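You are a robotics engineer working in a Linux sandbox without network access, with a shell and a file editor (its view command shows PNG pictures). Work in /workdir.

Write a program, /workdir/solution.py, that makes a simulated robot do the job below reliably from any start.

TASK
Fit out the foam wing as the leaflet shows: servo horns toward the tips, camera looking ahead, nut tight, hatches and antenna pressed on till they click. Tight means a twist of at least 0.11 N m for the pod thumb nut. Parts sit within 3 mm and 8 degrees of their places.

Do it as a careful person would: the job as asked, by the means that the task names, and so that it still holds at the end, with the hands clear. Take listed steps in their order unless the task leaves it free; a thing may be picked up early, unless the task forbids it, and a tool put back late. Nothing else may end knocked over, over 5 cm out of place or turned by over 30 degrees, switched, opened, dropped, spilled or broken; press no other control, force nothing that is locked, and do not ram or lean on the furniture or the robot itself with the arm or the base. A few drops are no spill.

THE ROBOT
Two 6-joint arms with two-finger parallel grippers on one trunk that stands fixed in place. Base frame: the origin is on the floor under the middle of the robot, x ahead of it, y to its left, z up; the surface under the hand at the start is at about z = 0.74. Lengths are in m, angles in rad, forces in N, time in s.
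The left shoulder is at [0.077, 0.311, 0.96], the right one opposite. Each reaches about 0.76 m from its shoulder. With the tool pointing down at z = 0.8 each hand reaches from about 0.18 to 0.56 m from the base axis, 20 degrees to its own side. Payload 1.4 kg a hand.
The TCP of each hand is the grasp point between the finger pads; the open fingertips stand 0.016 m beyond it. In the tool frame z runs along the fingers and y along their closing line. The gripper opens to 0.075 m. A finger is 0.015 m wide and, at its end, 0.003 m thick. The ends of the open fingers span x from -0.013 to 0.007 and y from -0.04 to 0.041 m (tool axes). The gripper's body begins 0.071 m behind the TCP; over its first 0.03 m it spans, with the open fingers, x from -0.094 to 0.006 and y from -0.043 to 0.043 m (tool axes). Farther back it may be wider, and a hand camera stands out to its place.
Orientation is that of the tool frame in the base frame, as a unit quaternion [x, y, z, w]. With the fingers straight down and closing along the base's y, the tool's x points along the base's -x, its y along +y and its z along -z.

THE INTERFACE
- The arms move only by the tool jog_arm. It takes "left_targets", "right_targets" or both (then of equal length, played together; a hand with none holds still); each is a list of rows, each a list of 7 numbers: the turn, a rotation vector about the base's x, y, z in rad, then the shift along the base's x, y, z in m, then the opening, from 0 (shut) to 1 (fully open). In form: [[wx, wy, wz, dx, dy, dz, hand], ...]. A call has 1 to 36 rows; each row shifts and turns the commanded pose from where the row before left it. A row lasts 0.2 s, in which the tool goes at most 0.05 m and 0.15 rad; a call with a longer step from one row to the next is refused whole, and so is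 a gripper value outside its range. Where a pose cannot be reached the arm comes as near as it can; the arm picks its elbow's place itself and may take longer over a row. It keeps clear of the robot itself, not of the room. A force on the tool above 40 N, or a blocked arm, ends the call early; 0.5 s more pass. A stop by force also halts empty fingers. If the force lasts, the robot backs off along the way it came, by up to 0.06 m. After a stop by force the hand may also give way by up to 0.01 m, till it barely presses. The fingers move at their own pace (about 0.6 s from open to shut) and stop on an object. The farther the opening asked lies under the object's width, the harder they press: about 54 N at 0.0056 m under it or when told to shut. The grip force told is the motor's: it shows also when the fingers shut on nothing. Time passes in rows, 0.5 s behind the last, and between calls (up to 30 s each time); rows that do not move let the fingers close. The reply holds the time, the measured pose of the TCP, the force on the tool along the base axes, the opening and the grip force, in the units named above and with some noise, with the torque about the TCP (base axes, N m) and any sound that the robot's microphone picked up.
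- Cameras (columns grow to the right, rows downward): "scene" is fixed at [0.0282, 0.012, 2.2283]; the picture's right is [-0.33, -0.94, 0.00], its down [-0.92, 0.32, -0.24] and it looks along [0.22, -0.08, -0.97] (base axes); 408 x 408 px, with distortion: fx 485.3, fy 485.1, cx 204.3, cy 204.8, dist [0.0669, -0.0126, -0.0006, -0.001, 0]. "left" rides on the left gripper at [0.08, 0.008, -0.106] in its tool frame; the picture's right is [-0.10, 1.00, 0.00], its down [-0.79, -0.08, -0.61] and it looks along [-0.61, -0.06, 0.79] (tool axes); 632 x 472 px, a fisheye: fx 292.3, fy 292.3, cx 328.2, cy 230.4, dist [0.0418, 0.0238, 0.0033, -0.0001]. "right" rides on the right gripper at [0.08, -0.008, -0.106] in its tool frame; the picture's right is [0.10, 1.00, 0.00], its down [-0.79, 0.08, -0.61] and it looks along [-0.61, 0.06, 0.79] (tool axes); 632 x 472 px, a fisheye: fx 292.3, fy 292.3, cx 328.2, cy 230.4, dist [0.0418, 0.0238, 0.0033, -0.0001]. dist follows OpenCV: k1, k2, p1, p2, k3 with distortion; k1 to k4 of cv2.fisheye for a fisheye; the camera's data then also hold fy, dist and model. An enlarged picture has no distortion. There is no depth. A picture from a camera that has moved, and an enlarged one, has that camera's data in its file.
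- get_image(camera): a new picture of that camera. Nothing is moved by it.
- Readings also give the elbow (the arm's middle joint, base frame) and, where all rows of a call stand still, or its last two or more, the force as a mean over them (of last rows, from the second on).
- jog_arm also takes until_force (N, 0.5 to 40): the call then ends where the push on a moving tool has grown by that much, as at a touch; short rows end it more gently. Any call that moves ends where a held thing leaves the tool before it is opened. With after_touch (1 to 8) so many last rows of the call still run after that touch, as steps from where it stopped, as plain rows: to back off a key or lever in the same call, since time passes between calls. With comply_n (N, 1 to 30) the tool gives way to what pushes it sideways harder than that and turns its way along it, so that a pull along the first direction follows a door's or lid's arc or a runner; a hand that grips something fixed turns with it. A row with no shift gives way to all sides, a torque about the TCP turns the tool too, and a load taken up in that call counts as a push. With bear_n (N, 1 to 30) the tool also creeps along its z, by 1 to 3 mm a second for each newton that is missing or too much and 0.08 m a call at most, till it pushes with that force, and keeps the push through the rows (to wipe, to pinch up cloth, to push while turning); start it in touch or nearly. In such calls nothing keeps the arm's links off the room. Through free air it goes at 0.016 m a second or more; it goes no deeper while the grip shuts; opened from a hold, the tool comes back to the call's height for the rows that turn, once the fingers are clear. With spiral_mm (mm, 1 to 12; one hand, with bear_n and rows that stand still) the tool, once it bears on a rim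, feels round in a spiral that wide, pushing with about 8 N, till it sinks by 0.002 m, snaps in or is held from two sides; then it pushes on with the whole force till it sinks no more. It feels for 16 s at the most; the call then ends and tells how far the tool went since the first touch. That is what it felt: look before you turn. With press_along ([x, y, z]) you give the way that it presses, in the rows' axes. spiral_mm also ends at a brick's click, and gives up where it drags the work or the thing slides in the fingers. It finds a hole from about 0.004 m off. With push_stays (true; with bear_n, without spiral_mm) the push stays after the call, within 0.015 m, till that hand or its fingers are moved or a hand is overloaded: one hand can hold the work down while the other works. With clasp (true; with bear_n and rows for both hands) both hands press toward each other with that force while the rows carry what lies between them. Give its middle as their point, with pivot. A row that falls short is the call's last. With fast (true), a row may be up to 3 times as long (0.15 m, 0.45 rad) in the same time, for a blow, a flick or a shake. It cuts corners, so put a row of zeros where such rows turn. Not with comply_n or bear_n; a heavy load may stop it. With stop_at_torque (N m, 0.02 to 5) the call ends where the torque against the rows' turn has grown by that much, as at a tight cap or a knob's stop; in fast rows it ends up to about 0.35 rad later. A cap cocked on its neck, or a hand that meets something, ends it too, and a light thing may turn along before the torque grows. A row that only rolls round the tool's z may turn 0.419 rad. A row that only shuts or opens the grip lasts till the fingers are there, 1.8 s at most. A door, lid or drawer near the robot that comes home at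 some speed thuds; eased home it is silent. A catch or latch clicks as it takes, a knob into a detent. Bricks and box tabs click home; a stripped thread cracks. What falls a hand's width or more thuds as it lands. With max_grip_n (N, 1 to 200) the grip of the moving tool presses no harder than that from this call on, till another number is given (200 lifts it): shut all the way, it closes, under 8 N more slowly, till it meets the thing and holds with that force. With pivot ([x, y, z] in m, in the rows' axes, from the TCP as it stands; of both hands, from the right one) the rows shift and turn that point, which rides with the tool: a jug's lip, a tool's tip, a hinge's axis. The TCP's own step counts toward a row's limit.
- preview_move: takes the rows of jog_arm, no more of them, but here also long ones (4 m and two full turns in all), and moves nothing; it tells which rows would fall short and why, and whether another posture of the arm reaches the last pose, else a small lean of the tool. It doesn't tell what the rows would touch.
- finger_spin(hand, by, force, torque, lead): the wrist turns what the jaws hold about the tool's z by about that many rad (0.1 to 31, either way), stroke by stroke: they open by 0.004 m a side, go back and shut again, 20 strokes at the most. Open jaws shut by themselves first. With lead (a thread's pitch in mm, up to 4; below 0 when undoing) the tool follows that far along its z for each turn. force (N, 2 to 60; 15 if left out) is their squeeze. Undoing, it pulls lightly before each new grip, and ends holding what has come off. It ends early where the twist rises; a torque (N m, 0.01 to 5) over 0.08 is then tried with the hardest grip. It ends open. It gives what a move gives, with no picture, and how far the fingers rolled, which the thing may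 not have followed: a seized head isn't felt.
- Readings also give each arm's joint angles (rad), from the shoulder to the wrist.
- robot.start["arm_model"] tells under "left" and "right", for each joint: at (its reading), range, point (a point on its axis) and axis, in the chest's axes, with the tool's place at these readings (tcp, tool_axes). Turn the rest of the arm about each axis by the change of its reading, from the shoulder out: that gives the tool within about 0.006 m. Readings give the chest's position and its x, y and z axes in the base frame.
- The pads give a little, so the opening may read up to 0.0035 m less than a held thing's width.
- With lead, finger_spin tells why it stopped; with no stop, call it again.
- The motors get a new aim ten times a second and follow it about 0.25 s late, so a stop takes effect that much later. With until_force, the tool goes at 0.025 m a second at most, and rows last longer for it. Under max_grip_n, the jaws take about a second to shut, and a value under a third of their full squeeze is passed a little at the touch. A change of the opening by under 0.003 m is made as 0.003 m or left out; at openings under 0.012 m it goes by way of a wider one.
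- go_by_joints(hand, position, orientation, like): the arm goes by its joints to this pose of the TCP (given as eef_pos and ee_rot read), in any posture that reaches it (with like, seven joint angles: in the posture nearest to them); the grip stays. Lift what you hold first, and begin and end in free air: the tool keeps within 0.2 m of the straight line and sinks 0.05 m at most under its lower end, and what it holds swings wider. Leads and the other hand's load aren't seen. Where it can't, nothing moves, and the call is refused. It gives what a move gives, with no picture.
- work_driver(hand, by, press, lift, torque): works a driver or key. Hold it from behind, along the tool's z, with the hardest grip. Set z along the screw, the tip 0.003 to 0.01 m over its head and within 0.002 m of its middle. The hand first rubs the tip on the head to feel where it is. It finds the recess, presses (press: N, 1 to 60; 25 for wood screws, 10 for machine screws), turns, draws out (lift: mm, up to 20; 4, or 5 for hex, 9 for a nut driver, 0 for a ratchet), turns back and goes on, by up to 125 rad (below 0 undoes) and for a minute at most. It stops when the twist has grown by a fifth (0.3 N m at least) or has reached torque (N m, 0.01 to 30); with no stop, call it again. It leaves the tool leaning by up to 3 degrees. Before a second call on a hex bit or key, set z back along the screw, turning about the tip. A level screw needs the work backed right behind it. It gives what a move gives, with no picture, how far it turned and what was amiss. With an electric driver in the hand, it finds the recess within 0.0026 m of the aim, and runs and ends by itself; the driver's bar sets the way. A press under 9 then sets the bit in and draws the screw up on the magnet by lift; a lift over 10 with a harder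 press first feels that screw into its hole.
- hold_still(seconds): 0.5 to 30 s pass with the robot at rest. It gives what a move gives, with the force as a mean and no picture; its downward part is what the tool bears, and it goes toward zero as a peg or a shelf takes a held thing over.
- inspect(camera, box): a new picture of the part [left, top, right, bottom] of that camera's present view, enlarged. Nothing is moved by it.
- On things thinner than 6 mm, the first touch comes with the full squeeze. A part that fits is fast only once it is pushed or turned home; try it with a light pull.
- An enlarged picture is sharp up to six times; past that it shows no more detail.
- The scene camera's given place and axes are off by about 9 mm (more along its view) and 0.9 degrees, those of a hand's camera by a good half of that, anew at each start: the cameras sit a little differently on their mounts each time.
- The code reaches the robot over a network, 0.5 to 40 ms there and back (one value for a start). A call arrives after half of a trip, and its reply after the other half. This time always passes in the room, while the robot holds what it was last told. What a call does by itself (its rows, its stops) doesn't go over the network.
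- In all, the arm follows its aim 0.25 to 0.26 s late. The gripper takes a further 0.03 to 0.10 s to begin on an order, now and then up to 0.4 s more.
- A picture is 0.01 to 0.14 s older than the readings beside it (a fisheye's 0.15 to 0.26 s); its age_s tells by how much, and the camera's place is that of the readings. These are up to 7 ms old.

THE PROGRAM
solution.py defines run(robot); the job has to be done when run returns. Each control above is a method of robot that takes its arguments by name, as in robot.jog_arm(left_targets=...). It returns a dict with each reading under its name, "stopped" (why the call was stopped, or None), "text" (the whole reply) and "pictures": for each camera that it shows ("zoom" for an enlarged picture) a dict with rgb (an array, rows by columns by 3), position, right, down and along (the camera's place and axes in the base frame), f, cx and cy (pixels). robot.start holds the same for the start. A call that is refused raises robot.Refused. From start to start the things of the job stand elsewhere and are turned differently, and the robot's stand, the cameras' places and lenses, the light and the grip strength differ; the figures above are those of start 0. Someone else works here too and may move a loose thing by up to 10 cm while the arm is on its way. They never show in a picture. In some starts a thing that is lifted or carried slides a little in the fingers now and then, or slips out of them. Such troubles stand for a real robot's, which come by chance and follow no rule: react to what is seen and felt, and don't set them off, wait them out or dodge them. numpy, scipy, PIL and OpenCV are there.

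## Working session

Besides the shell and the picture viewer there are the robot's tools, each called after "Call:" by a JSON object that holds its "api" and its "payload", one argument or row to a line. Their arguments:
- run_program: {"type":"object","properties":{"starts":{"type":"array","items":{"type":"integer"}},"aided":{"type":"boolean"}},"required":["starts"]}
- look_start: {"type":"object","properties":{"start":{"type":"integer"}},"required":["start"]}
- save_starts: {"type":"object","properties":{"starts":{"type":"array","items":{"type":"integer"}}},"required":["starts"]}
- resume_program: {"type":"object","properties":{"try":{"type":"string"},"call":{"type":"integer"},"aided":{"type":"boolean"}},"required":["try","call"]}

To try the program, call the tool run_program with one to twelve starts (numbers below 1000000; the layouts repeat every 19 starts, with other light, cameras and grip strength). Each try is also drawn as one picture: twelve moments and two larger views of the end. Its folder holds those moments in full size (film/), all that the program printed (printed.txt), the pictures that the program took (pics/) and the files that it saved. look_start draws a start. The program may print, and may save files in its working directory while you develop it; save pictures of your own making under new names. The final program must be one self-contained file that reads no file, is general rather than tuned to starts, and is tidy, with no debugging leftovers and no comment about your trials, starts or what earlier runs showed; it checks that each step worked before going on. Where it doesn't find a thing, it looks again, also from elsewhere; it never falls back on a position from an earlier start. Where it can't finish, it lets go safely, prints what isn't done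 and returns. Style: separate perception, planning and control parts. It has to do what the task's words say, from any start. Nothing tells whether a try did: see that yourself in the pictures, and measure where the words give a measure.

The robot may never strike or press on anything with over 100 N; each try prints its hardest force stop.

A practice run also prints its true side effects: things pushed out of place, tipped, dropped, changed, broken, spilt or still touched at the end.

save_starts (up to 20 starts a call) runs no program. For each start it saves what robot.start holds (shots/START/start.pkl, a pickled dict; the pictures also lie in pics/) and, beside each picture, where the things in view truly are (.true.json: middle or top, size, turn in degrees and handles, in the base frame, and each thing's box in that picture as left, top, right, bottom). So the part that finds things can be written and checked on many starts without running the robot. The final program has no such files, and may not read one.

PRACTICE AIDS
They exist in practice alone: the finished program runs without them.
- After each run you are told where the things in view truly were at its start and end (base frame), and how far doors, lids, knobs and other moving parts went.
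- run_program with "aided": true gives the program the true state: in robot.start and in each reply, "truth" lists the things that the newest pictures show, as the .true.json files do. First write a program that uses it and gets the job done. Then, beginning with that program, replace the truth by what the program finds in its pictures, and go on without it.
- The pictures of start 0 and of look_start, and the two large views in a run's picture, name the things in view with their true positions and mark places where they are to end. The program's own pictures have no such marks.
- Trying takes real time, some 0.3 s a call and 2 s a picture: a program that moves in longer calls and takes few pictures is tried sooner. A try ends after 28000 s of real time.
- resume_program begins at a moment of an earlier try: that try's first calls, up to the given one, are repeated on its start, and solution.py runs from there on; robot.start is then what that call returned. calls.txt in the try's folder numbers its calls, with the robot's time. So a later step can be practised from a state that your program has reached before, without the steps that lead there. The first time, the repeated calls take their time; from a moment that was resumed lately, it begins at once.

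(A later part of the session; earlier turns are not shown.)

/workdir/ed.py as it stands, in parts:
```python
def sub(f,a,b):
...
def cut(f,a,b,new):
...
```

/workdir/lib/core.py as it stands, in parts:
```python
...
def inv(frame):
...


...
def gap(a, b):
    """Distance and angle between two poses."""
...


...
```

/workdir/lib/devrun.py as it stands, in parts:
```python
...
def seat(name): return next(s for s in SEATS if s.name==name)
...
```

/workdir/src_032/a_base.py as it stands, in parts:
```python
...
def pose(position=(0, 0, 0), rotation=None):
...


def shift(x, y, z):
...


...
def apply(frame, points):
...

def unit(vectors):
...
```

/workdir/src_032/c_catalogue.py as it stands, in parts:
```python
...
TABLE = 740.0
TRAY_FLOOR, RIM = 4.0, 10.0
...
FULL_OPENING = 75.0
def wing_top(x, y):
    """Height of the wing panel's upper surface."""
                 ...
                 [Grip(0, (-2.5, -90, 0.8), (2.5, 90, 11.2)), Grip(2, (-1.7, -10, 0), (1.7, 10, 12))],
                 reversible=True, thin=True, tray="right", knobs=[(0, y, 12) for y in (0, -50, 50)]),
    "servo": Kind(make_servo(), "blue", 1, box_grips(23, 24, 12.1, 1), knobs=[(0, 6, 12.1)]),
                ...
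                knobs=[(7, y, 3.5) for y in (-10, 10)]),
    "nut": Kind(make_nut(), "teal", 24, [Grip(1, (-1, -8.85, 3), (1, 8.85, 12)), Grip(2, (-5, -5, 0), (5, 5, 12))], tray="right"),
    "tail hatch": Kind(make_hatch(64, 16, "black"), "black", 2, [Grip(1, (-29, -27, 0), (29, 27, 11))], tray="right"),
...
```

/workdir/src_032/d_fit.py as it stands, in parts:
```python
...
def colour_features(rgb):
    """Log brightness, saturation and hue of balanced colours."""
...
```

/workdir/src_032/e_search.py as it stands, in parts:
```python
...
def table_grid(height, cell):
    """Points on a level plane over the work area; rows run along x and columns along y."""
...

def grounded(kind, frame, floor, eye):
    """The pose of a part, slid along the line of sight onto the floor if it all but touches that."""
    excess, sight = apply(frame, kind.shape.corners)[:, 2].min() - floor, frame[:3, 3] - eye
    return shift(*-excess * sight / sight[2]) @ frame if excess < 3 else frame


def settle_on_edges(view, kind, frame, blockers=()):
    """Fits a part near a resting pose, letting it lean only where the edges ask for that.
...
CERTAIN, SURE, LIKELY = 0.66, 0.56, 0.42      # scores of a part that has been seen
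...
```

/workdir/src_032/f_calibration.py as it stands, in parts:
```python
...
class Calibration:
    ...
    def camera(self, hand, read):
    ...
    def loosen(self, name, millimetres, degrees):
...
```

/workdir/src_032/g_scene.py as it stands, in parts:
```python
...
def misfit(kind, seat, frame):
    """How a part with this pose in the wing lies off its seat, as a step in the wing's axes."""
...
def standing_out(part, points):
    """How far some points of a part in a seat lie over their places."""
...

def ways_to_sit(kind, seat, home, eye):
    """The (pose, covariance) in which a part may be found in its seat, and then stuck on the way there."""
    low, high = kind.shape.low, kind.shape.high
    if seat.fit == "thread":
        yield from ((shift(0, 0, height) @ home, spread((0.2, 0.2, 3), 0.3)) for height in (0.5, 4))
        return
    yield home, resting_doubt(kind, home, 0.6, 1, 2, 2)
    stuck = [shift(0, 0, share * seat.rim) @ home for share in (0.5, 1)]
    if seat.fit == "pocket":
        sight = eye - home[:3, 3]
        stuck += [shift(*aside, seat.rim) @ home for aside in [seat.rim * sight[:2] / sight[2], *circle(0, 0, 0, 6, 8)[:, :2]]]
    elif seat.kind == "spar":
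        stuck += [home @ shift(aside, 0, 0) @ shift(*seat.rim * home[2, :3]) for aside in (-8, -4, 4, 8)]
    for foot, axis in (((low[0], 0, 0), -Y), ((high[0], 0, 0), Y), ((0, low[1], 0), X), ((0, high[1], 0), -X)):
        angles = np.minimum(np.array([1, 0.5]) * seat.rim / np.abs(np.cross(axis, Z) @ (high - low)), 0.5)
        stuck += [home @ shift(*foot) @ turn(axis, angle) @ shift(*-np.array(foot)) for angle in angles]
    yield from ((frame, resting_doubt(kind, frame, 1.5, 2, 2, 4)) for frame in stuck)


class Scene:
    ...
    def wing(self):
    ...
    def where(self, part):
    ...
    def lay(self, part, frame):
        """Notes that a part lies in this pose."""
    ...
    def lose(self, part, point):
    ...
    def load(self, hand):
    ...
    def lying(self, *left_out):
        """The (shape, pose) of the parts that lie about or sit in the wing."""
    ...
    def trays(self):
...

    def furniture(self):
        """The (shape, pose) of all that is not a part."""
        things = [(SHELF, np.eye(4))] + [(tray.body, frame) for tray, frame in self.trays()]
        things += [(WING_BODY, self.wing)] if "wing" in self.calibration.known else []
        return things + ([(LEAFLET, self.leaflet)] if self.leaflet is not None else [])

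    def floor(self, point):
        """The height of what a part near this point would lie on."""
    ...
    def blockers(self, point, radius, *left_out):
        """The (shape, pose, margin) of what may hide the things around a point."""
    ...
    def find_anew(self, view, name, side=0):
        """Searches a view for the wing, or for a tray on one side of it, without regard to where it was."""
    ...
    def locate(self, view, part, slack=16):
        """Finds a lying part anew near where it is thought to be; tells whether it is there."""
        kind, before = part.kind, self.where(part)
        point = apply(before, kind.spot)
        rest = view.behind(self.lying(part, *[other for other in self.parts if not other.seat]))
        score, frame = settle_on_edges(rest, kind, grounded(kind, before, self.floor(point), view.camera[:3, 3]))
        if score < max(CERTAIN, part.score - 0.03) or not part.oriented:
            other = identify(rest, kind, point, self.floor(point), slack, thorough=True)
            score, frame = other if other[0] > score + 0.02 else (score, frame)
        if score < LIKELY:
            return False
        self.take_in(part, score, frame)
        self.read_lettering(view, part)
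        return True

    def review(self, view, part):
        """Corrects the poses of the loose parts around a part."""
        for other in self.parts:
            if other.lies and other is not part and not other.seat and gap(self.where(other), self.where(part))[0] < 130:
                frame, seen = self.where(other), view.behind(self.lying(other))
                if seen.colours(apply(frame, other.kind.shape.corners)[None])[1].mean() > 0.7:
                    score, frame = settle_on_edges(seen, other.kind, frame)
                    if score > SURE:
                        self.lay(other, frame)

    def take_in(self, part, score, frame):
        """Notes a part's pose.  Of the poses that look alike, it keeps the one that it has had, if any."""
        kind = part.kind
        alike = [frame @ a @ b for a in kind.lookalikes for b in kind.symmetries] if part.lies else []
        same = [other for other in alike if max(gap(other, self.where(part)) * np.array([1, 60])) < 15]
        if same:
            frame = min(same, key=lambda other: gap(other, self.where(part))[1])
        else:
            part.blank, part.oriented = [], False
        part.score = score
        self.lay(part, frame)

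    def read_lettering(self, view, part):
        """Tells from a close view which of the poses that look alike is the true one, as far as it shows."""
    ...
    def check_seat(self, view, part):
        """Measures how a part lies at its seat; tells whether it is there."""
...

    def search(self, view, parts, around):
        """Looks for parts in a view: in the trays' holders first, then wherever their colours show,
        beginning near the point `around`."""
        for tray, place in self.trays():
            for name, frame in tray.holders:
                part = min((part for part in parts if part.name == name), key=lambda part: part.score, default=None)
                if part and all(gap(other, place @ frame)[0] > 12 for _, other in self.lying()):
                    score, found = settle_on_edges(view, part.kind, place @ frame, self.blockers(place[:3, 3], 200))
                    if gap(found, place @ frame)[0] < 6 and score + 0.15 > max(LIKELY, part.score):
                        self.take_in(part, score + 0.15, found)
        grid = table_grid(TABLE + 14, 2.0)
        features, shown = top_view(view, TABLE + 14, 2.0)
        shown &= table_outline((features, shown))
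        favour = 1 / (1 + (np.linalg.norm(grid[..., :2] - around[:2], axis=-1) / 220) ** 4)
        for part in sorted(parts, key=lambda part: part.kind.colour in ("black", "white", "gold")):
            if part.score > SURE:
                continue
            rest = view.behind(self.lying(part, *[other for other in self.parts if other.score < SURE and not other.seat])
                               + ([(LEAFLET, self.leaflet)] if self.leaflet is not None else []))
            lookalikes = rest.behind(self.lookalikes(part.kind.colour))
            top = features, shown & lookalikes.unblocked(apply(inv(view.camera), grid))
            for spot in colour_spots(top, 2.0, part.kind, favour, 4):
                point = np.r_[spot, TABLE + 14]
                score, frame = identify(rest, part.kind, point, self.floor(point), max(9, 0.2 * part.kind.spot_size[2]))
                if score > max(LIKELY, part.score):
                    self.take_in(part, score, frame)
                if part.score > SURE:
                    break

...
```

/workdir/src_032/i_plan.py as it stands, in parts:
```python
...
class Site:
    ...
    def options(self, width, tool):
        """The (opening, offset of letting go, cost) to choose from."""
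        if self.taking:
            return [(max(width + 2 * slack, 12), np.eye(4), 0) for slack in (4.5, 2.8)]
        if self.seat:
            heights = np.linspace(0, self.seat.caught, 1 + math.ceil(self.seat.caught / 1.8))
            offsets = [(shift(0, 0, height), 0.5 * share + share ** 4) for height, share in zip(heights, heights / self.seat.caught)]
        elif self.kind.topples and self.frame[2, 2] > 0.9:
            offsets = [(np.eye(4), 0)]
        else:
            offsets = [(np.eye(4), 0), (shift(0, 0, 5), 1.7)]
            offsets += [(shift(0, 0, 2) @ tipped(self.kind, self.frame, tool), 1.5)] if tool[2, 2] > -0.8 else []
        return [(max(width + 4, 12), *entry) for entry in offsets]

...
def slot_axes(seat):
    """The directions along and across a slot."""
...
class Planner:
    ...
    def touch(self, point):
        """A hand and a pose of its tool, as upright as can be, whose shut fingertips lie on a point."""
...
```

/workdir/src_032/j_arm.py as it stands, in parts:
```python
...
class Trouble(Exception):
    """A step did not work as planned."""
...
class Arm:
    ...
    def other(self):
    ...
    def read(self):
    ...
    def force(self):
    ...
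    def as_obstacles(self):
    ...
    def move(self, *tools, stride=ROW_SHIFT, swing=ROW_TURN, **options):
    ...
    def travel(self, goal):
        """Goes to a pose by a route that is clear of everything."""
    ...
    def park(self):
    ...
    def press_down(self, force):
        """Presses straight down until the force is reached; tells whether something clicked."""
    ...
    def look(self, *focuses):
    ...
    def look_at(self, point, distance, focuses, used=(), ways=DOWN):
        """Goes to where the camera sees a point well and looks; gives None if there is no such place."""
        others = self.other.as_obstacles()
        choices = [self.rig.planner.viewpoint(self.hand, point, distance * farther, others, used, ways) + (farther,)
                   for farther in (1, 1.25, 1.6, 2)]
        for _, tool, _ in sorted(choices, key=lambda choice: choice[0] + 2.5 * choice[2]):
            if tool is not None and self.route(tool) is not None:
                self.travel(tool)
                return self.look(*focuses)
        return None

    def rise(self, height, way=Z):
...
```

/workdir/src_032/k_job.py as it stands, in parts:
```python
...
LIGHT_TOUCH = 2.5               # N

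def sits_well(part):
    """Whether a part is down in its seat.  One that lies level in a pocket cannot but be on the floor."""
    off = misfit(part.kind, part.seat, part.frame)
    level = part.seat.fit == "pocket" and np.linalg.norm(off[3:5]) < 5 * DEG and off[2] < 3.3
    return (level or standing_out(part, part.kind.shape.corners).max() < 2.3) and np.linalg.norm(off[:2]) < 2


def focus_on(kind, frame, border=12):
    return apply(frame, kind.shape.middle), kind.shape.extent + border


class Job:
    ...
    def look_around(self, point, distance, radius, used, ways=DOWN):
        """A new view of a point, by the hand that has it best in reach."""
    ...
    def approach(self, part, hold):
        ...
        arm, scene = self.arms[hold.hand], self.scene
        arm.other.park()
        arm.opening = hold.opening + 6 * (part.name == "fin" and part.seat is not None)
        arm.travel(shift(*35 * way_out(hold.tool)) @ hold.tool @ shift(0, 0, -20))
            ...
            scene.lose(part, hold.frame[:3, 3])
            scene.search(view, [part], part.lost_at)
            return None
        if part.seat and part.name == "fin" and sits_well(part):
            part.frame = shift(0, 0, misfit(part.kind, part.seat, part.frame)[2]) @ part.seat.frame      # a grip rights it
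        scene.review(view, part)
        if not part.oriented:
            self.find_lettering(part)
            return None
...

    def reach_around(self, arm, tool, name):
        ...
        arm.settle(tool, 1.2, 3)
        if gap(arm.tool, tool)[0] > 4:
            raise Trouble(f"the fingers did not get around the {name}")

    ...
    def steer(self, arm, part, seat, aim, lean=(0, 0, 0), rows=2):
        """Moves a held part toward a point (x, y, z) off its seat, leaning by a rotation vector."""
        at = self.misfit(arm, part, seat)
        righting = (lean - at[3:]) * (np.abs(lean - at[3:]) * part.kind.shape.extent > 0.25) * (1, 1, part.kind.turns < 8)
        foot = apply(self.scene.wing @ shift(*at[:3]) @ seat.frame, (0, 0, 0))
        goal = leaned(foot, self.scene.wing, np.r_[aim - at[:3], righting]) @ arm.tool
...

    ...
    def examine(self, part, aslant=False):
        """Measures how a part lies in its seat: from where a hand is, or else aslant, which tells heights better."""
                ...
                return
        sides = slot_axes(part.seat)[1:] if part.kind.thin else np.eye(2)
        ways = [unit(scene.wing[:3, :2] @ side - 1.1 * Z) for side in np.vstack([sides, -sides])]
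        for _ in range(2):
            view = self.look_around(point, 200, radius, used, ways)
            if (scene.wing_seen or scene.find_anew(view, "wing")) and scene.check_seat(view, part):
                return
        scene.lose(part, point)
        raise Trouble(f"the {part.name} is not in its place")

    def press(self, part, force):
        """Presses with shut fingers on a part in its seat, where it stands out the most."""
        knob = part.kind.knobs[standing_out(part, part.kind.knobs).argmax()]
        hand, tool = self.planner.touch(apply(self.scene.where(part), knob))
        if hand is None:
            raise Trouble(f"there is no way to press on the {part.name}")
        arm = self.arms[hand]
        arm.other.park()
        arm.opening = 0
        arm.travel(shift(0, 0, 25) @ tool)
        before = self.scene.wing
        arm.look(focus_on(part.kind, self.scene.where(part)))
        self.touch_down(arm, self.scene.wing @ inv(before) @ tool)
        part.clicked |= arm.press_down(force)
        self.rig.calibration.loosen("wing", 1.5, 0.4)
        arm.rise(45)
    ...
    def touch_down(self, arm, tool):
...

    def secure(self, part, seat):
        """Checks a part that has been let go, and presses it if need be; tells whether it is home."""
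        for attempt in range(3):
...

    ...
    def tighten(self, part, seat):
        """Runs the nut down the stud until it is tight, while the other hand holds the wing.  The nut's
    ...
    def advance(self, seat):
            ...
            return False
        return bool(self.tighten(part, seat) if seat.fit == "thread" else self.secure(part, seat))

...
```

```bash
cd /workdir; source env.sh; cat > e1.py <<'E'
from ed import *
# spar: flush test and shove
sub('g_scene.py','''    def search(self, view, parts, around):''','''    def raised_ends(self, view, seat):
        """The sides (1 for the left, -1 for the right) on which the spar stands out of its slot, as a view
        across the slot shows by the black on the foam beside it; None if the view does not tell."""
        ends = []
        for side in (1, -1):
            x, y = np.meshgrid(seat.frame[0, 3] + np.outer((1, -1), np.arange(5.4, 16, 2.4)).ravel(), side * np.arange(66, 106, 2.0))
            colours, shown = view.colours(apply(self.wing, np.stack([x, y, wing_top(x, y)], -1)))
            brightness, rows = colour_features(colours)[0], shown.all(1)
            if rows.mean() < 0.3:
                return None
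            ends += [side] * int(np.mean(brightness[rows].min(1) < np.percentile(brightness[rows], 75) - 0.95) > 0.5)
        return ends

    def search(self, view, parts, around):''')
sub('k_job.py','''        sides = slot_axes(part.seat)[1:] if part.kind.thin else np.eye(2)
        ways = [unit(scene.wing[:3, :2] @ side - 1.1 * Z) for side in np.vstack([sides, -sides])]
        for _ in range(2):
            view = self.look_around(point, 200, radius, used, ways)
            if (scene.wing_seen or scene.find_anew(view, "wing")) and scene.check_seat(view, part):
                return
        scene.lose(part, point)
        raise Trouble(f"the {part.name} is not in its place")

    def press(self, part, force):
        """Presses with shut fingers on a part in its seat, where it stands out the most."""
        knob = part.kind.knobs[standing_out(part, part.kind.knobs).argmax()]
        hand, tool = self.planner.touch(apply(self.scene.where(part), knob))
        if hand is None:
            raise Trouble(f"there is no way to press on the {part.name}")
        arm = self.arms[hand]
        arm.other.park()
        arm.opening = 0
        arm.travel(shift(0, 0, 25) @ tool)
        before = self.scene.wing
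        arm.look(focus_on(part.kind, self.scene.where(part)))
        self.touch_down(arm, self.scene.wing @ inv(before) @ tool)
        part.clicked |= arm.press_down(force)
''','''        if not any(scene.check_seat(view, part) for view in self.views_aslant(part)):
            scene.lose(part, point)
            raise Trouble(f"the {part.name} is not in its place")

    def views_aslant(self, part):
        """Slanting views, one after another, of a part in its seat; of a thin part, views across it."""
        scene, used = self.scene, []
        point, radius = focus_on(part.kind, scene.where(part))
        sides = slot_axes(part.seat)[1:] if part.kind.thin else np.eye(2)
        ways = [unit(scene.wing[:3, :2] @ side - 1.1 * Z) for side in np.vstack([sides, -sides])]
        for _ in range(3):
            view = self.look_around(point, 200, radius, used, ways)
            if scene.wing_seen or scene.find_anew(view, "wing"):
                yield view

    def reach_for(self, part, point):
        """Brings the shut fingertips of a hand to a point on or beside a part in its seat; gives that arm."""
        hand, tool = self.planner.touch(apply(self.scene.where(part), point))
        if hand is None:
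            raise Trouble(f"there is no way to touch the {part.name}")
        arm = self.arms[hand]
        arm.other.park()
        arm.opening = 0
        arm.travel(shift(0, 0, 25) @ tool)
        before = self.scene.wing
        arm.look(focus_on(part.kind, self.scene.where(part)))
        self.touch_down(arm, self.scene.wing @ inv(before) @ tool)
        return arm

    def press(self, part, force):
        """Presses on a part in its seat, where it stands out the most."""
        arm = self.reach_for(part, part.kind.knobs[standing_out(part, part.kind.knobs).argmax()])
        part.clicked |= arm.press_down(force)
''')
sub('k_job.py','''    def secure(self, part, seat):
''','''    def sink_spar(self, part, seat):
        """Checks the spar, and pushes an end that rests on the foam along until it drops; tells whether it is home."""
        for _ in range(3):
            part.frame = seat.frame
            ends = next((ends for view in self.views_aslant(part) if (ends := self.scene.raised_ends(view, seat)) is not None), None)
            if ends == []:
                return True
            if ends is None or len(ends) == 2:
                break
            arm = self.reach_for(part, (0, ends[0] * (part.kind.shape.high[1] + 18), 16))
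            arm.move(shift(*-18 * ends[0] * self.scene.wing[:3, 1]) @ arm.tool, stride=3)
            self.rig.calibration.loosen("wing", 3, 1)
            arm.rise(45)
        self.examine(part)
        part.askew = bool(ends) or not sits_well(part)
        return not part.askew

    def secure(self, part, seat):
''')
sub('k_job.py','''        return bool(self.tighten(part, seat) if seat.fit == "thread" else self.secure(part, seat))''',
'''        return bool({"nut": self.tighten, "spar": self.sink_spar}.get(part.name, self.secure)(part, seat))''')
sub('c_catalogue.py''',''', tray="right", knobs=[(0, y, 12) for y in (0, -50, 50)]),''',''', tray="right"),''')
# pockets: judge by the sideways misfit only
sub('k_job.py','''            at = self.misfit(arm, part, seat)
            return at[2] < limit + 1 and np.abs(at[:2]).max() < (2.5 if at[2] < seat.caught - 1.5 else 1.3)
''','''            return not self.scene.wing_seen or np.abs(self.misfit(arm, part, seat)[:2]).max() < 2.5
''')
# a part that is already held may be let go a little higher
sub('i_plan.py','''            heights = np.linspace(0, self.seat.caught, 1 + math.ceil(self.seat.caught / 1.8))
''','''            heights = np.linspace(0, self.seat.caught, 1 + math.ceil(self.seat.caught / 1.8))
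            heights = np.r_[heights, self.seat.caught + np.array([1.5, 3])] if self.least_room < 0 else heights
''')
# parts do not lie under the table
sub('e_search.py','''def grounded(kind, frame, floor, eye):
    """The pose of a part, slid along the line of sight onto the floor if it all but touches that."""''','''def grounded(kind, frame, floor, eye, within=3):
    """The pose of a part, slid along the line of sight onto the floor unless it is well over that."""''')
sub('e_search.py','if excess < 3 else frame','if excess < within else frame')
sub('g_scene.py','''    def take_in(self, part, score, frame):
        """Notes a part's pose.  Of the poses that look alike, it keeps the one that it has had, if any."""
        kind = part.kind
''','''    def take_in(self, view, part, score, frame):
        """Notes a part's pose.  Of the poses that look alike, it keeps the one that it has had, if any."""
        kind = part.kind
        frame = grounded(kind, frame, min(self.floor(frame[:3, 3]), TABLE + TRAY_FLOOR) - 1.5, view.camera[:3, 3], 0)
''')
import re
s=open('src/g_scene.py').read(); s=s.replace('self.take_in(part,','self.take_in(view, part,'); open('src/g_scene.py','w').write(s)
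# fins
sub('g_scene.py','''    def review(self, view, part):''','''    def right(self, part):
        """Takes a fin that leans in a socket or a holder to stand upright, as a grip will make it."""
        if part.seat and sits_well(part):
            part.frame = shift(0, 0, misfit(part.kind, part.seat, part.frame)[2]) @ part.seat.frame
        for name, frame in self.holders():
            if name == part.name and max(gap(frame, self.where(part)) * np.array([1, 40])) < 7:
                self.lay(part, frame)

    def review(self, view, part):''')
sub('g_scene.py','''    def furniture(self):''','''    def holders(self):
        """The kinds of part that the trays have holders for, each with its pose there."""
        return [(name, place @ frame) for tray, place in self.trays() for name, frame in tray.holders]

    def furniture(self):''')
cut('g_scene.py','''        for tray, place in self.trays():
            for name, frame in tray.holders:''','''        grid = table_grid(TABLE + 14, 2.0)''','''        for name, frame in self.holders():
            part = min((part for part in parts if part.name == name), key=lambda part: part.score, default=None)
            if part and all(gap(other, frame)[0] > 12 for _, other in self.lying()):
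                score, found = settle_on_edges(view, part.kind, frame, self.blockers(frame[:3, 3], 200))
                if gap(found, frame)[0] < 6 and score + 0.15 > max(LIKELY, part.score):
                    self.take_in(view, part, score + 0.15, found)
''')
k=open('src/k_job.py').read(); a=k.index('def sits_well'); b=k.index('def focus_on'); fn=k[a:b]; open('src/k_job.py','w').write(k[:a]+k[b:])
sub('g_scene.py','def ways_to_sit(',fn+'def ways_to_sit(')
sub('k_job.py','''6 * (part.name == "fin" and part.seat is not None)''','''8 * (part.name == "fin" and hold.frame[2, 2] > 0.9)''')
sub('k_job.py','''            scene.search(view, [part], part.lost_at)
            return None
        if part.seat and part.name == "fin" and sits_well(part):
            part.frame = shift(0, 0, misfit(part.kind, part.seat, part.frame)[2]) @ part.seat.frame      # a grip rights it
''','''            scene.search(view, [part], part.lost_at)
            if not part.lies:
                return None
            scene.read_lettering(view, part)
        if part.name == "fin":
            scene.right(part)
''')
sub('k_job.py','''        if gap(arm.tool, tool)[0] > 4:''','''        if gap(arm.tool, tool)[0] > (4 if arm.force[2] > LIGHT_TOUCH else 6):''')
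sub('j_arm.py','''        others = self.other.as_obstacles()
        choices = [self.rig.planner.viewpoint''','''        others = self.other.as_obstacles()
        self.opening = self.opening if self.rig.scene.load(self.hand) else FULL_OPENING
        choices = [self.rig.planner.viewpoint''')
E
python3 e1.py && python3 build.py && sed -n 1,400p lib/devrun.py | grep -n "" | sed -n 1,200p | cut -d: -f2- | grep -v '^$' | cut -c1-230
```

```text
"""development wrapper: logging, annotated pictures, checkpoints"""
import core, re, os, traceback, glob, resource
from cal import *
from core import Rig, Arm, Job
T0=time.time(); ST=dict(calls=0,t=0,n=0,rig=None,verbose=True)
def log(*a):
    with open('log.txt','a') as f: print(f"[{ST['calls']} {ST['t']:.0f}s]",*a,file=f)
def guarded(fn):
    def run(robot):
        try: fn(robot)
        except Exception: log(traceback.format_exc()); print('CRASH',traceback.format_exc()[-300:])
    return run
def f6(s): return '('+' '.join(f'{x:.1f}' for x in s[:3])+' | '+' '.join(f'{x/DEG:.1f}' for x in s[3:])+')'
def f3(s): return '('+' '.join(f'{x:.1f}' for x in s)+')'
def wrap_method(cls,name):
    def deco(fn):
        orig=getattr(cls,name); setattr(cls,name,lambda self,*a,**k:fn(orig,self,*a,**k))
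    return deco
@wrap_method(Rig,'call')
def _(orig,rig,control,**k):
    if time.time()-T0>ST.get('cap',3600): raise SystemError('time cap')
    ST['calls']+=1; r=orig(rig,control,**k)
    if 't' in r: ST['t']=r['t']
    if 'truth' in r: ST['truth']=r['truth']
    if control not in('get_image','inspect'):
        h=k.get('hand') or ('left' if 'left_targets' in k else 'right'); a=rig.arms[h]; rows=np.array(k.get(h+'_targets',[[0]*7]))
        extra=[l for l in r['text'].split('\n') if not l.startswith(('left_','right_','t:','chest','truth')) and 'joints allow' not in l]
        log(h[0].upper(),control[:6] if control!='jog_arm' else f'{len(rows)}r',f3(rows[:,3:6].sum(0)*1000),'->',f3(a.tool[:3,3]),'F',f3(a.force),f'w{a.width:.1f}','Tz %.2f'%r[h+'_wrist_torque'][2] if 'stop_at_torque' in k else ''
    return r
def snapshot(view,scene,tag='',extra=[]):
    items=[(WING,scene.wing)]*('wing' in scene.calibration.known)+[(TRAY,f) for _,f in scene.trays()]+scene.lying()+extra
    items=[(s,inv(view.camera)@f) for s,f in items]; p=scene.load(view.hand); ims=[]
    for pic in view.pictures:
        im=draw(pic,items,1,view.blockers)
        own=[(b[0],b[1]) for b in view.blockers]
        im=draw(pic,own[:1],1,view.blockers[1:],im=im); im=draw(pic,own[1:],1,view.blockers[:1],im=im)
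        ims.append(np.pad(im,((0,632-im.shape[0]),(0,632-im.shape[1]),(0,0))) if im.shape[0]<632 else im[:632,:632])
    os.makedirs('an',exist_ok=True); cv2.imwrite(f"an/{ST['calls']:04d}{tag}.jpg",np.hstack(ims)[...,::-1],[cv2.IMWRITE_JPEG_QUALITY,88])
@wrap_method(Scene,'observe')
def _(orig,scene,hand,shots,opening,others):
    p=scene.load(hand); before=p and p.frame; C=scene.calibration; read=camera_pose(shots[-1])@inv(scene.nominal_mounts[hand]); rel0=inv(scene.wing)@C.tool(hand,read)
    os.makedirs('obs',exist_ok=True); pickle.dump((scene,hand,[{k:v for k,v in s.items() if k!='rgb'}|{'rgb':cv2.imencode('.jpg',s['rgb'][...,::-1],[1,97])[1]} for s in shots],opening,others),open(f"obs/{ST['calls']:04d}.pkl",'wb'
    v=orig(scene,hand,shots,opening,others); rel1=inv(scene.wing)@C.tool(hand,read); ST['view']=v
    log('look',hand[0].upper(),'wing' if scene.wing_seen else 'NO WING',f6(np.r_[rel1[:3,3]-rel0[:3,3],rotvec(rel1@inv(rel0))]),*(['load %.2f'%p.score,f6(as_step(p.frame@inv(before))),rel(hand),true_rel(p.name,ST['seat'].frame[:3,
    snapshot(v,scene); return v
@wrap_method(Scene,'locate')
def _(orig,scene,view,part,*a,**k):
    b=scene.where(part); t=time.time(); ok=orig(scene,view,part,*a,**k); log('locate %.1fs'%(time.time()-t),part.name,ok,'%.2f'%part.score,f6(as_step(inv(b)@scene.where(part))),'up %.2f'%scene.where(part)[2,2],'oriented',part.orie
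    snapshot(view,scene); return ok
_lc=core.lettering_contrast
def lc(view,kind,frame):
    c=_lc(view,kind,frame)
    if c is not None: log('lettering',kind.colour,'up %.1f'%frame[2,2],'%.3f'%c)
    return c
core.lettering_contrast=lc
@wrap_method(Scene,'check_seat')
def _(orig,scene,view,part):
    r=orig(scene,view,part); log('SEAT',part.seat.name,r,'out %.1f'%standing_out(part,part.kind.shape.corners).max(),'%.2f'%part.score,f6(misfit(part.kind,part.seat,part.frame)),true_rel(part.name,part.seat.frame[:3,3])); snapshot
@wrap_method(Scene,'watch_load')
def _(orig,scene,view,part,tool):
    b=part.frame; r=orig(scene,view,part,tool); log('watch',r,f6(as_step(inv(PADS)@part.frame@inv(b)@PADS))); snapshot(view,scene,extra=[(part.kind.shape,tool@part.frame)]); return r
@wrap_method(Scene,'search')
def _(orig,scene,view,parts,*a,**k):
    t=time.time(); orig(scene,view,parts,*a,**k); log('search %.0fs'%(time.time()-t),' '.join(f"{p.name[:5]}:{p.score:.2f}"+('*' if p.bearer and p.frame[2,2]<0.95 else '') for p in parts)); snapshot(view,scene)
def tl(h): return '%s tilt %.0f head %.0f open %.0f short %.1f'%(h.hand,np.arccos(min(-h.tool[2,2],1))/DEG,heading(h.tool@inv(DOWNWARD))/DEG,h.opening,h.short)
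@wrap_method(Planner,'plan')
def _(orig,pl,part,seat,*a,**k):
    t=time.time(); c=orig(pl,part,seat,*a,**k)
    log('plan %.1fs'%(time.time()-t),seat.name,c.seat.name if c.seat else 'table','%.1f'%c.cost,*([tl(c.take),'>',tl(c.leave),'tip',f3(apply(c.take.grasp,(0,0,TIP))),'w',c.take.width] if c.take else [])); return c
Job.note=lambda job,e:log("NOTE",e,*([] if isinstance(e,Trouble) else ["Error",traceback.format_exc()]))
def rel(h):
    job=ST.get('job'); p=job and job.scene.load(h)
    if not p or not ST.get('seat'): return ''
    m=min((job.misfit(job.arms[h],p,s) for s in SEATS if s.kind==p.name),key=lambda m:np.linalg.norm(m[:3]))
    return 'rel '+f6(m) if np.linalg.norm(m[:2])<30 else ''
def checkpoint(job,tag):
    rig=job.rig; robot,rig.robot=rig.robot,None; reply=rig.reply; rig.reply={k:v for k,v in reply.items() if k!='pictures'}
    os.makedirs('cp',exist_ok=True); pickle.dump(job,open(f"cp/{ST['calls']:04d}_{tag.replace(' ','_')}.pkl",'wb')); rig.robot=robot
    log('=====',tag,'real %.0fs cpu %.0fs mem %d'%(time.time()-T0,time.process_time(),resource.getrusage(0).ru_maxrss/1024))
@wrap_method(Job,'fit')
def _(orig,job,seat,*a,**k):
    checkpoint(job,seat.name); ST['seat']=seat; ST['job']=job; return orig(job,seat,*a,**k)
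def resume(robot,path):
    job=pickle.load(open(path,'rb')); job.rig.robot=robot; ST['calls']=int(os.path.basename(path)[:4])
    if 'left_eef_pos' in robot.start: job.rig.reply=robot.start
    for p in job.scene.parts:
        if p.seat: p.seat=seat(p.seat.name)
    job.done=[seat(s.name) for s in job.done]; ST['job']=job
    return job
def seat(name): return next(s for s in SEATS if s.name==name)
def true_rel(kind,near=None):
    T=ST.get('truth')
    if not T: return ''
    w=next((t for t in T if t['name']=='foam wing'),None) or ST.get('wing_truth')
    if not w: return 'no wing'
    ST['wing_truth']=w; W=shift(w['centre'][0]*1000,w['centre'][1]*1000,740)@turn(Z,(w['yaw']+90)*DEG)
    c=[t for t in T if NAMES.get(t['name'])==kind]
    if not c: return 'not in truth'
    t=min(c,key=lambda t:np.linalg.norm(apply(inv(W),np.array(t['centre'])*1000)-(near if near is not None else 0)))
    return 'TRUE %s yaw %.0f tilt %.0f z %s'%(f3(apply(inv(W),np.array(t['centre'])*1000)+(2,0,0)),wrap(t['yaw']-w['yaw'],360),t['tilt'],[round(z*1000-740) for z in t['foot_top_z']])
@wrap_method(Job,'hover')
def _(orig,job,arm,part,seat):
    r=orig(job,arm,part,seat)
    if seat.fit in('thread','clips','post','slot'): checkpoint(job,'over '+seat.name)
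    return r
@wrap_method(Job,'run_down')
def _(orig,job,arm,part,height,*a):
    checkpoint(job,'nut %.1f'%height)
    r=orig(job,arm,part,height,*a); log('run_down',r); return r
```

```bash
cd /workdir; source env.sh; sed -n 1,128p src/c_catalogue.py | grep -v '^$' | sed -n 4,125p | cut -c1-170; grep -n "def search_wing" -A16 src/e_search.py
```

```text
# The wing's frame has x toward the tail, y to the robot's left and z up from the table.
# A part's frame lies under its middle, with the axes that it has when it is fitted.
TABLE = 740.0
TRAY_FLOOR, RIM = 4.0, 10.0
DECK = 27.0             # top of the fuselage
FUSELAGE_WIDTH = 63.6
STUD_X = 108.0
TIP = 16.0              # the fingertips lie this far beyond the TCP
FULL_OPENING = 75.0
def wing_top(x, y):
    """Height of the wing panel's upper surface."""
    span = np.abs(y)
    leading, trailing = -101.42 + 0.5775 * span, 95.9 + 0.1912 * span
    s = np.clip((x - leading) / (trailing - leading), 1e-4, 1.05)
    section = 0.2969 * s ** 0.5 - 0.126 * s - 0.3516 * s ** 2 + 0.2843 * s ** 3 - 0.1015 * s ** 4
    return 2.8 + 10 * (25.16 - 0.0629 * span) * section
def draped(corners, pieces, closed=False):
    """A line between the corners, laid on the wing panel."""
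    corners = np.array(corners + corners[:1] if closed else corners, float)
    steps = np.arange((len(corners) - 1) * pieces + (not closed)) / pieces
    x, y = (np.interp(steps, np.arange(len(corners)), column) for column in corners.T)
    return np.c_[x, y, wing_top(x, y)]
def leading_edge(y):
    return -102.17 + 0.5882 * y
def hinge_line(y):
    return 57.43 + 0.2664 * y
def trailing_edge(y):
    return 94.94 + 0.1913 * y
def make_wing():
    def panel_pocket(x, y, a, b):
        return Marking(draped([(x - a, y - b), (x + a, y - b), (x + a, y + b), (x - a, y + b)], 3, True), "hollow")
    markings = [Marking(rectangle(x - a, x + a, -b, b, DECK), "hollow") for x, a, b in
                ((-123.2, 9.5, 10.5), (-61.1, 35.4, 17.4), (-7, 7.5, 14.5), (46.9, 13.4, 18.4), (75.1, 8, 18.5))]
    markings += [Marking([(23, -27, DECK), (23, 27, DECK)], "hollow", False),
                 Marking([(17, 27, DECK), (17, -27, DECK)], "hollow", False),
                 panel_pocket(-11, -72, 14.5, 14.5), panel_pocket(-11, 72, 12.5, 12.5)]
    half = [panel_pocket(63, 122, 12, 12.5),
            Marking(draped([(23, 36), (23, 110.5), (17, 110.5), (17, 36)], 4), "hollow", False),
            Marking(draped([(leading_edge(160) + 12, 160), (hinge_line(160) - 2, 160)], 8), "orange", False),
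            Marking(draped([(hinge_line(186) - 2, 186), (leading_edge(186) + 12, 186)], 8), "orange", False),
            Marking(draped([(hinge_line(194), 194), (hinge_line(52), 52), (trailing_edge(52) - 2, 52)], 6),
                    "orange", False),
            Marking([(trailing_edge(y), y, 3.4) for y in (54, 219)], "orange", False),
            Marking(draped([(trailing_edge(220) - 1, 220), (hinge_line(220) + 1, 220)], 2), "orange", False),
            Marking(rectangle(48.6, 110, 199.3, 204.7, 21.8), "hollow", slack=0.3)]
    markings += half + [Marking(mirrored(m.points), m.colour, m.closed, slack=m.slack) for m in half]
    side = [(-137, 11.6, 0), (-102.9, 27.8, 0), (100.1, 27.8, 0), (141, 17, 0)]
    solids = [Solid([np.vstack([side, mirrored(side)]) + z * Z for z in (4, DECK - 4)], "foam", 4, creases=False)]
    for sign in (1, -1):
        solids.append(Solid([[(leading_edge(y) + 8.27 + a, sign * y, 3.8 + b) for a, b in ((0, 0), (6, 1), (6, -0.5))]
                             for y in (36, 218)], "foam", 7.07, creases=False))
    solids += [box(44.2, 114.2, y - 6.1, y + 6.1, 0, 21.8, "black", 1.2, creases=False) for y in (202, -202)]
    solids += [lathe([(2, DECK), (2, DECK + 3.4), (1, DECK + 4.9)], "black", x, y, 10, creases=False)
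               for x in (-98.5, 4.5, 32.5, 85.5) for y in (-21.4, 21.4)]
    def unreliable(place, way, solid):
        return (((solid == 0) & (np.abs(place[:, 0]) < 98))
                | ((solid == 1) | (solid == 2)) & ((np.abs(place[:, 2] - 3.8) > 1e-6) | (np.abs(way[:, 1]) < 0.5))
                | ((solid == 3) | (solid == 4)) & (place[:, 2] < 19)
                | (solid > 4) & (place[:, 2] < DECK + 0.01))
    return Shape(solids, markings, 2.5).without(unreliable)
def make_wing_body():
    """The wing as a plain obstacle, without its pockets."""
    solids = list(WING.solids[:1] + WING.solids[3:]) + [
        lathe([(2.3, DECK), (2.3, 37)], "foam", STUD_X, sides=6), lathe([(2, DECK), (2, 33.3)], "foam", 125, sides=6)]
    for sign in (1, -1):
        rings = []
        for y in (0, 220):
            x = leading_edge(y) + np.array([0.005, 0.04, 0.12, 0.21, 0.3, 0.42, 0.6, 0.8, 1]) * (197 - 0.397 * y)
            rings.append([(x[0], sign * y, 0), *np.c_[x, np.full(9, sign * y), wing_top(x, y)], (x[-1], sign * y, 0)])
        solids.append(Solid(rings, "foam"))
    return Shape(solids, spacing=50)
# Per section of a finger: z, its back edge's x, and the y of its inner and outer faces from the pad.
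FINGER_SECTIONS = [(16, -3.6, 0, 1.5), (14.5, -6.3, 0, 2.7), (5, -14.9, 0, 4.4), (-5, -22.8, 0, 6.1),
                   (-14, -31.5, 0.75, 8), (-30, -48.4, 2.3, 15), (-45, -69.9, 4.9, 21.1), (-57, -87.9, 5.7, 25.3),
                   (-66, -90, 5.7, 25.3)]
@functools.lru_cache(maxsize=64)
def fingers(opening):
    """Both fingers in the tool's frame, with the rail that they run on."""
    solids = []
    for sign in (1, -1):
        rings = [rectangle(back, 4 if z == TIP else 5.6, sign * (opening / 2 + inner), sign * (opening / 2 + outer), z)
                 for z, back, inner, outer in FINGER_SECTIONS]
        solids += [Solid(pair, "black", creases=False) for pair in zip(rings, rings[1:])]
    solids.append(box(-94, 7, -60, 60, -101, -64, "black", outline=False))
    return Shape(solids, spacing=2.0).without(
        lambda place, way, _: (np.abs(way[:, 2]) < 1e-3) & (place[:, 2] < TIP) | (place[:, 2] < -45))
def decal(x0, x1, y0, y1, z, colour):
    return box(x0, x1, y0, y1, z - 0.5, z + 0.05, colour, outline=False)
def make_servo():
    horn = Solid([rectangle(-3.4, 3.4, -7.3, -4.8, 13), rectangle(-1.9, 1.9, -7.3, -4.8, 25)], "white", outline=False)
    return Shape([block(23, 24, 0, 12.1, "blue", 1.1), decal(-7, 7, 0, 9.1, 12.1, "yellow"),
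                  lathe([(4, 12), (4, 13.3)], "white", 0, -6, 10, outline=False), horn],
                 [Marking(rectangle(-7.1, 7.1, 0, 9.15, 12.1), "yellow")])
def make_transmitter():
    ribs = [box(-12, 12, y - 0.75, y + 0.75, 10, 12.5, "purple", outline=False) for y in (-11.5, -8.3, 8.3, 11.5)]
    return Shape([block(28, 28, 0, 10, "purple", 1), lathe([(5.3, 10), (5.3, 14)], "gold", sides=6, outline=False),
                  lathe([(3, 14), (3, 20.6), (2.15, 22)], "gold", sides=14)] + ribs)
96:def search_wing(view):
97-    """A rough pose of the wing from its foam and its orange stripes, with a score up to 1."""
98-    x, y = pattern_grid(270)
99-    span = np.abs(y)
100-    body = (span < 220) & (x > leading_edge(span)) & (x < trailing_edge(span)) | (span < 22) & (np.abs(x) < 140)
101-    orange = body & (span > 52) & ((x > hinge_line(span)) | (np.abs(span - 173) < 13))
102-    around = cv2.dilate(body.astype(np.uint8), None, iterations=4) > body
103-    features, shown = top_view(view, TABLE + 14)
104-    evidence = [colour_match(features, colour) * shown for colour in ("foam", "orange")]
105-    patterns = [balanced(body & ~orange, around) / 2, balanced(orange, (body | around) & ~orange) / 2]
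106-    return best_placement(evidence, patterns, np.arange(-180, 180, 7.5) * DEG)
107-
108-
109-def search_tray(view, wing, side):
110-    """A rough pose of a tray on one side of the wing from its outline, with a score up to 1."""
111-    x, y = pattern_grid(200)
112-    inset = np.minimum(TRAY.high[0] - np.abs(x), TRAY.high[1] - np.abs(y))
```

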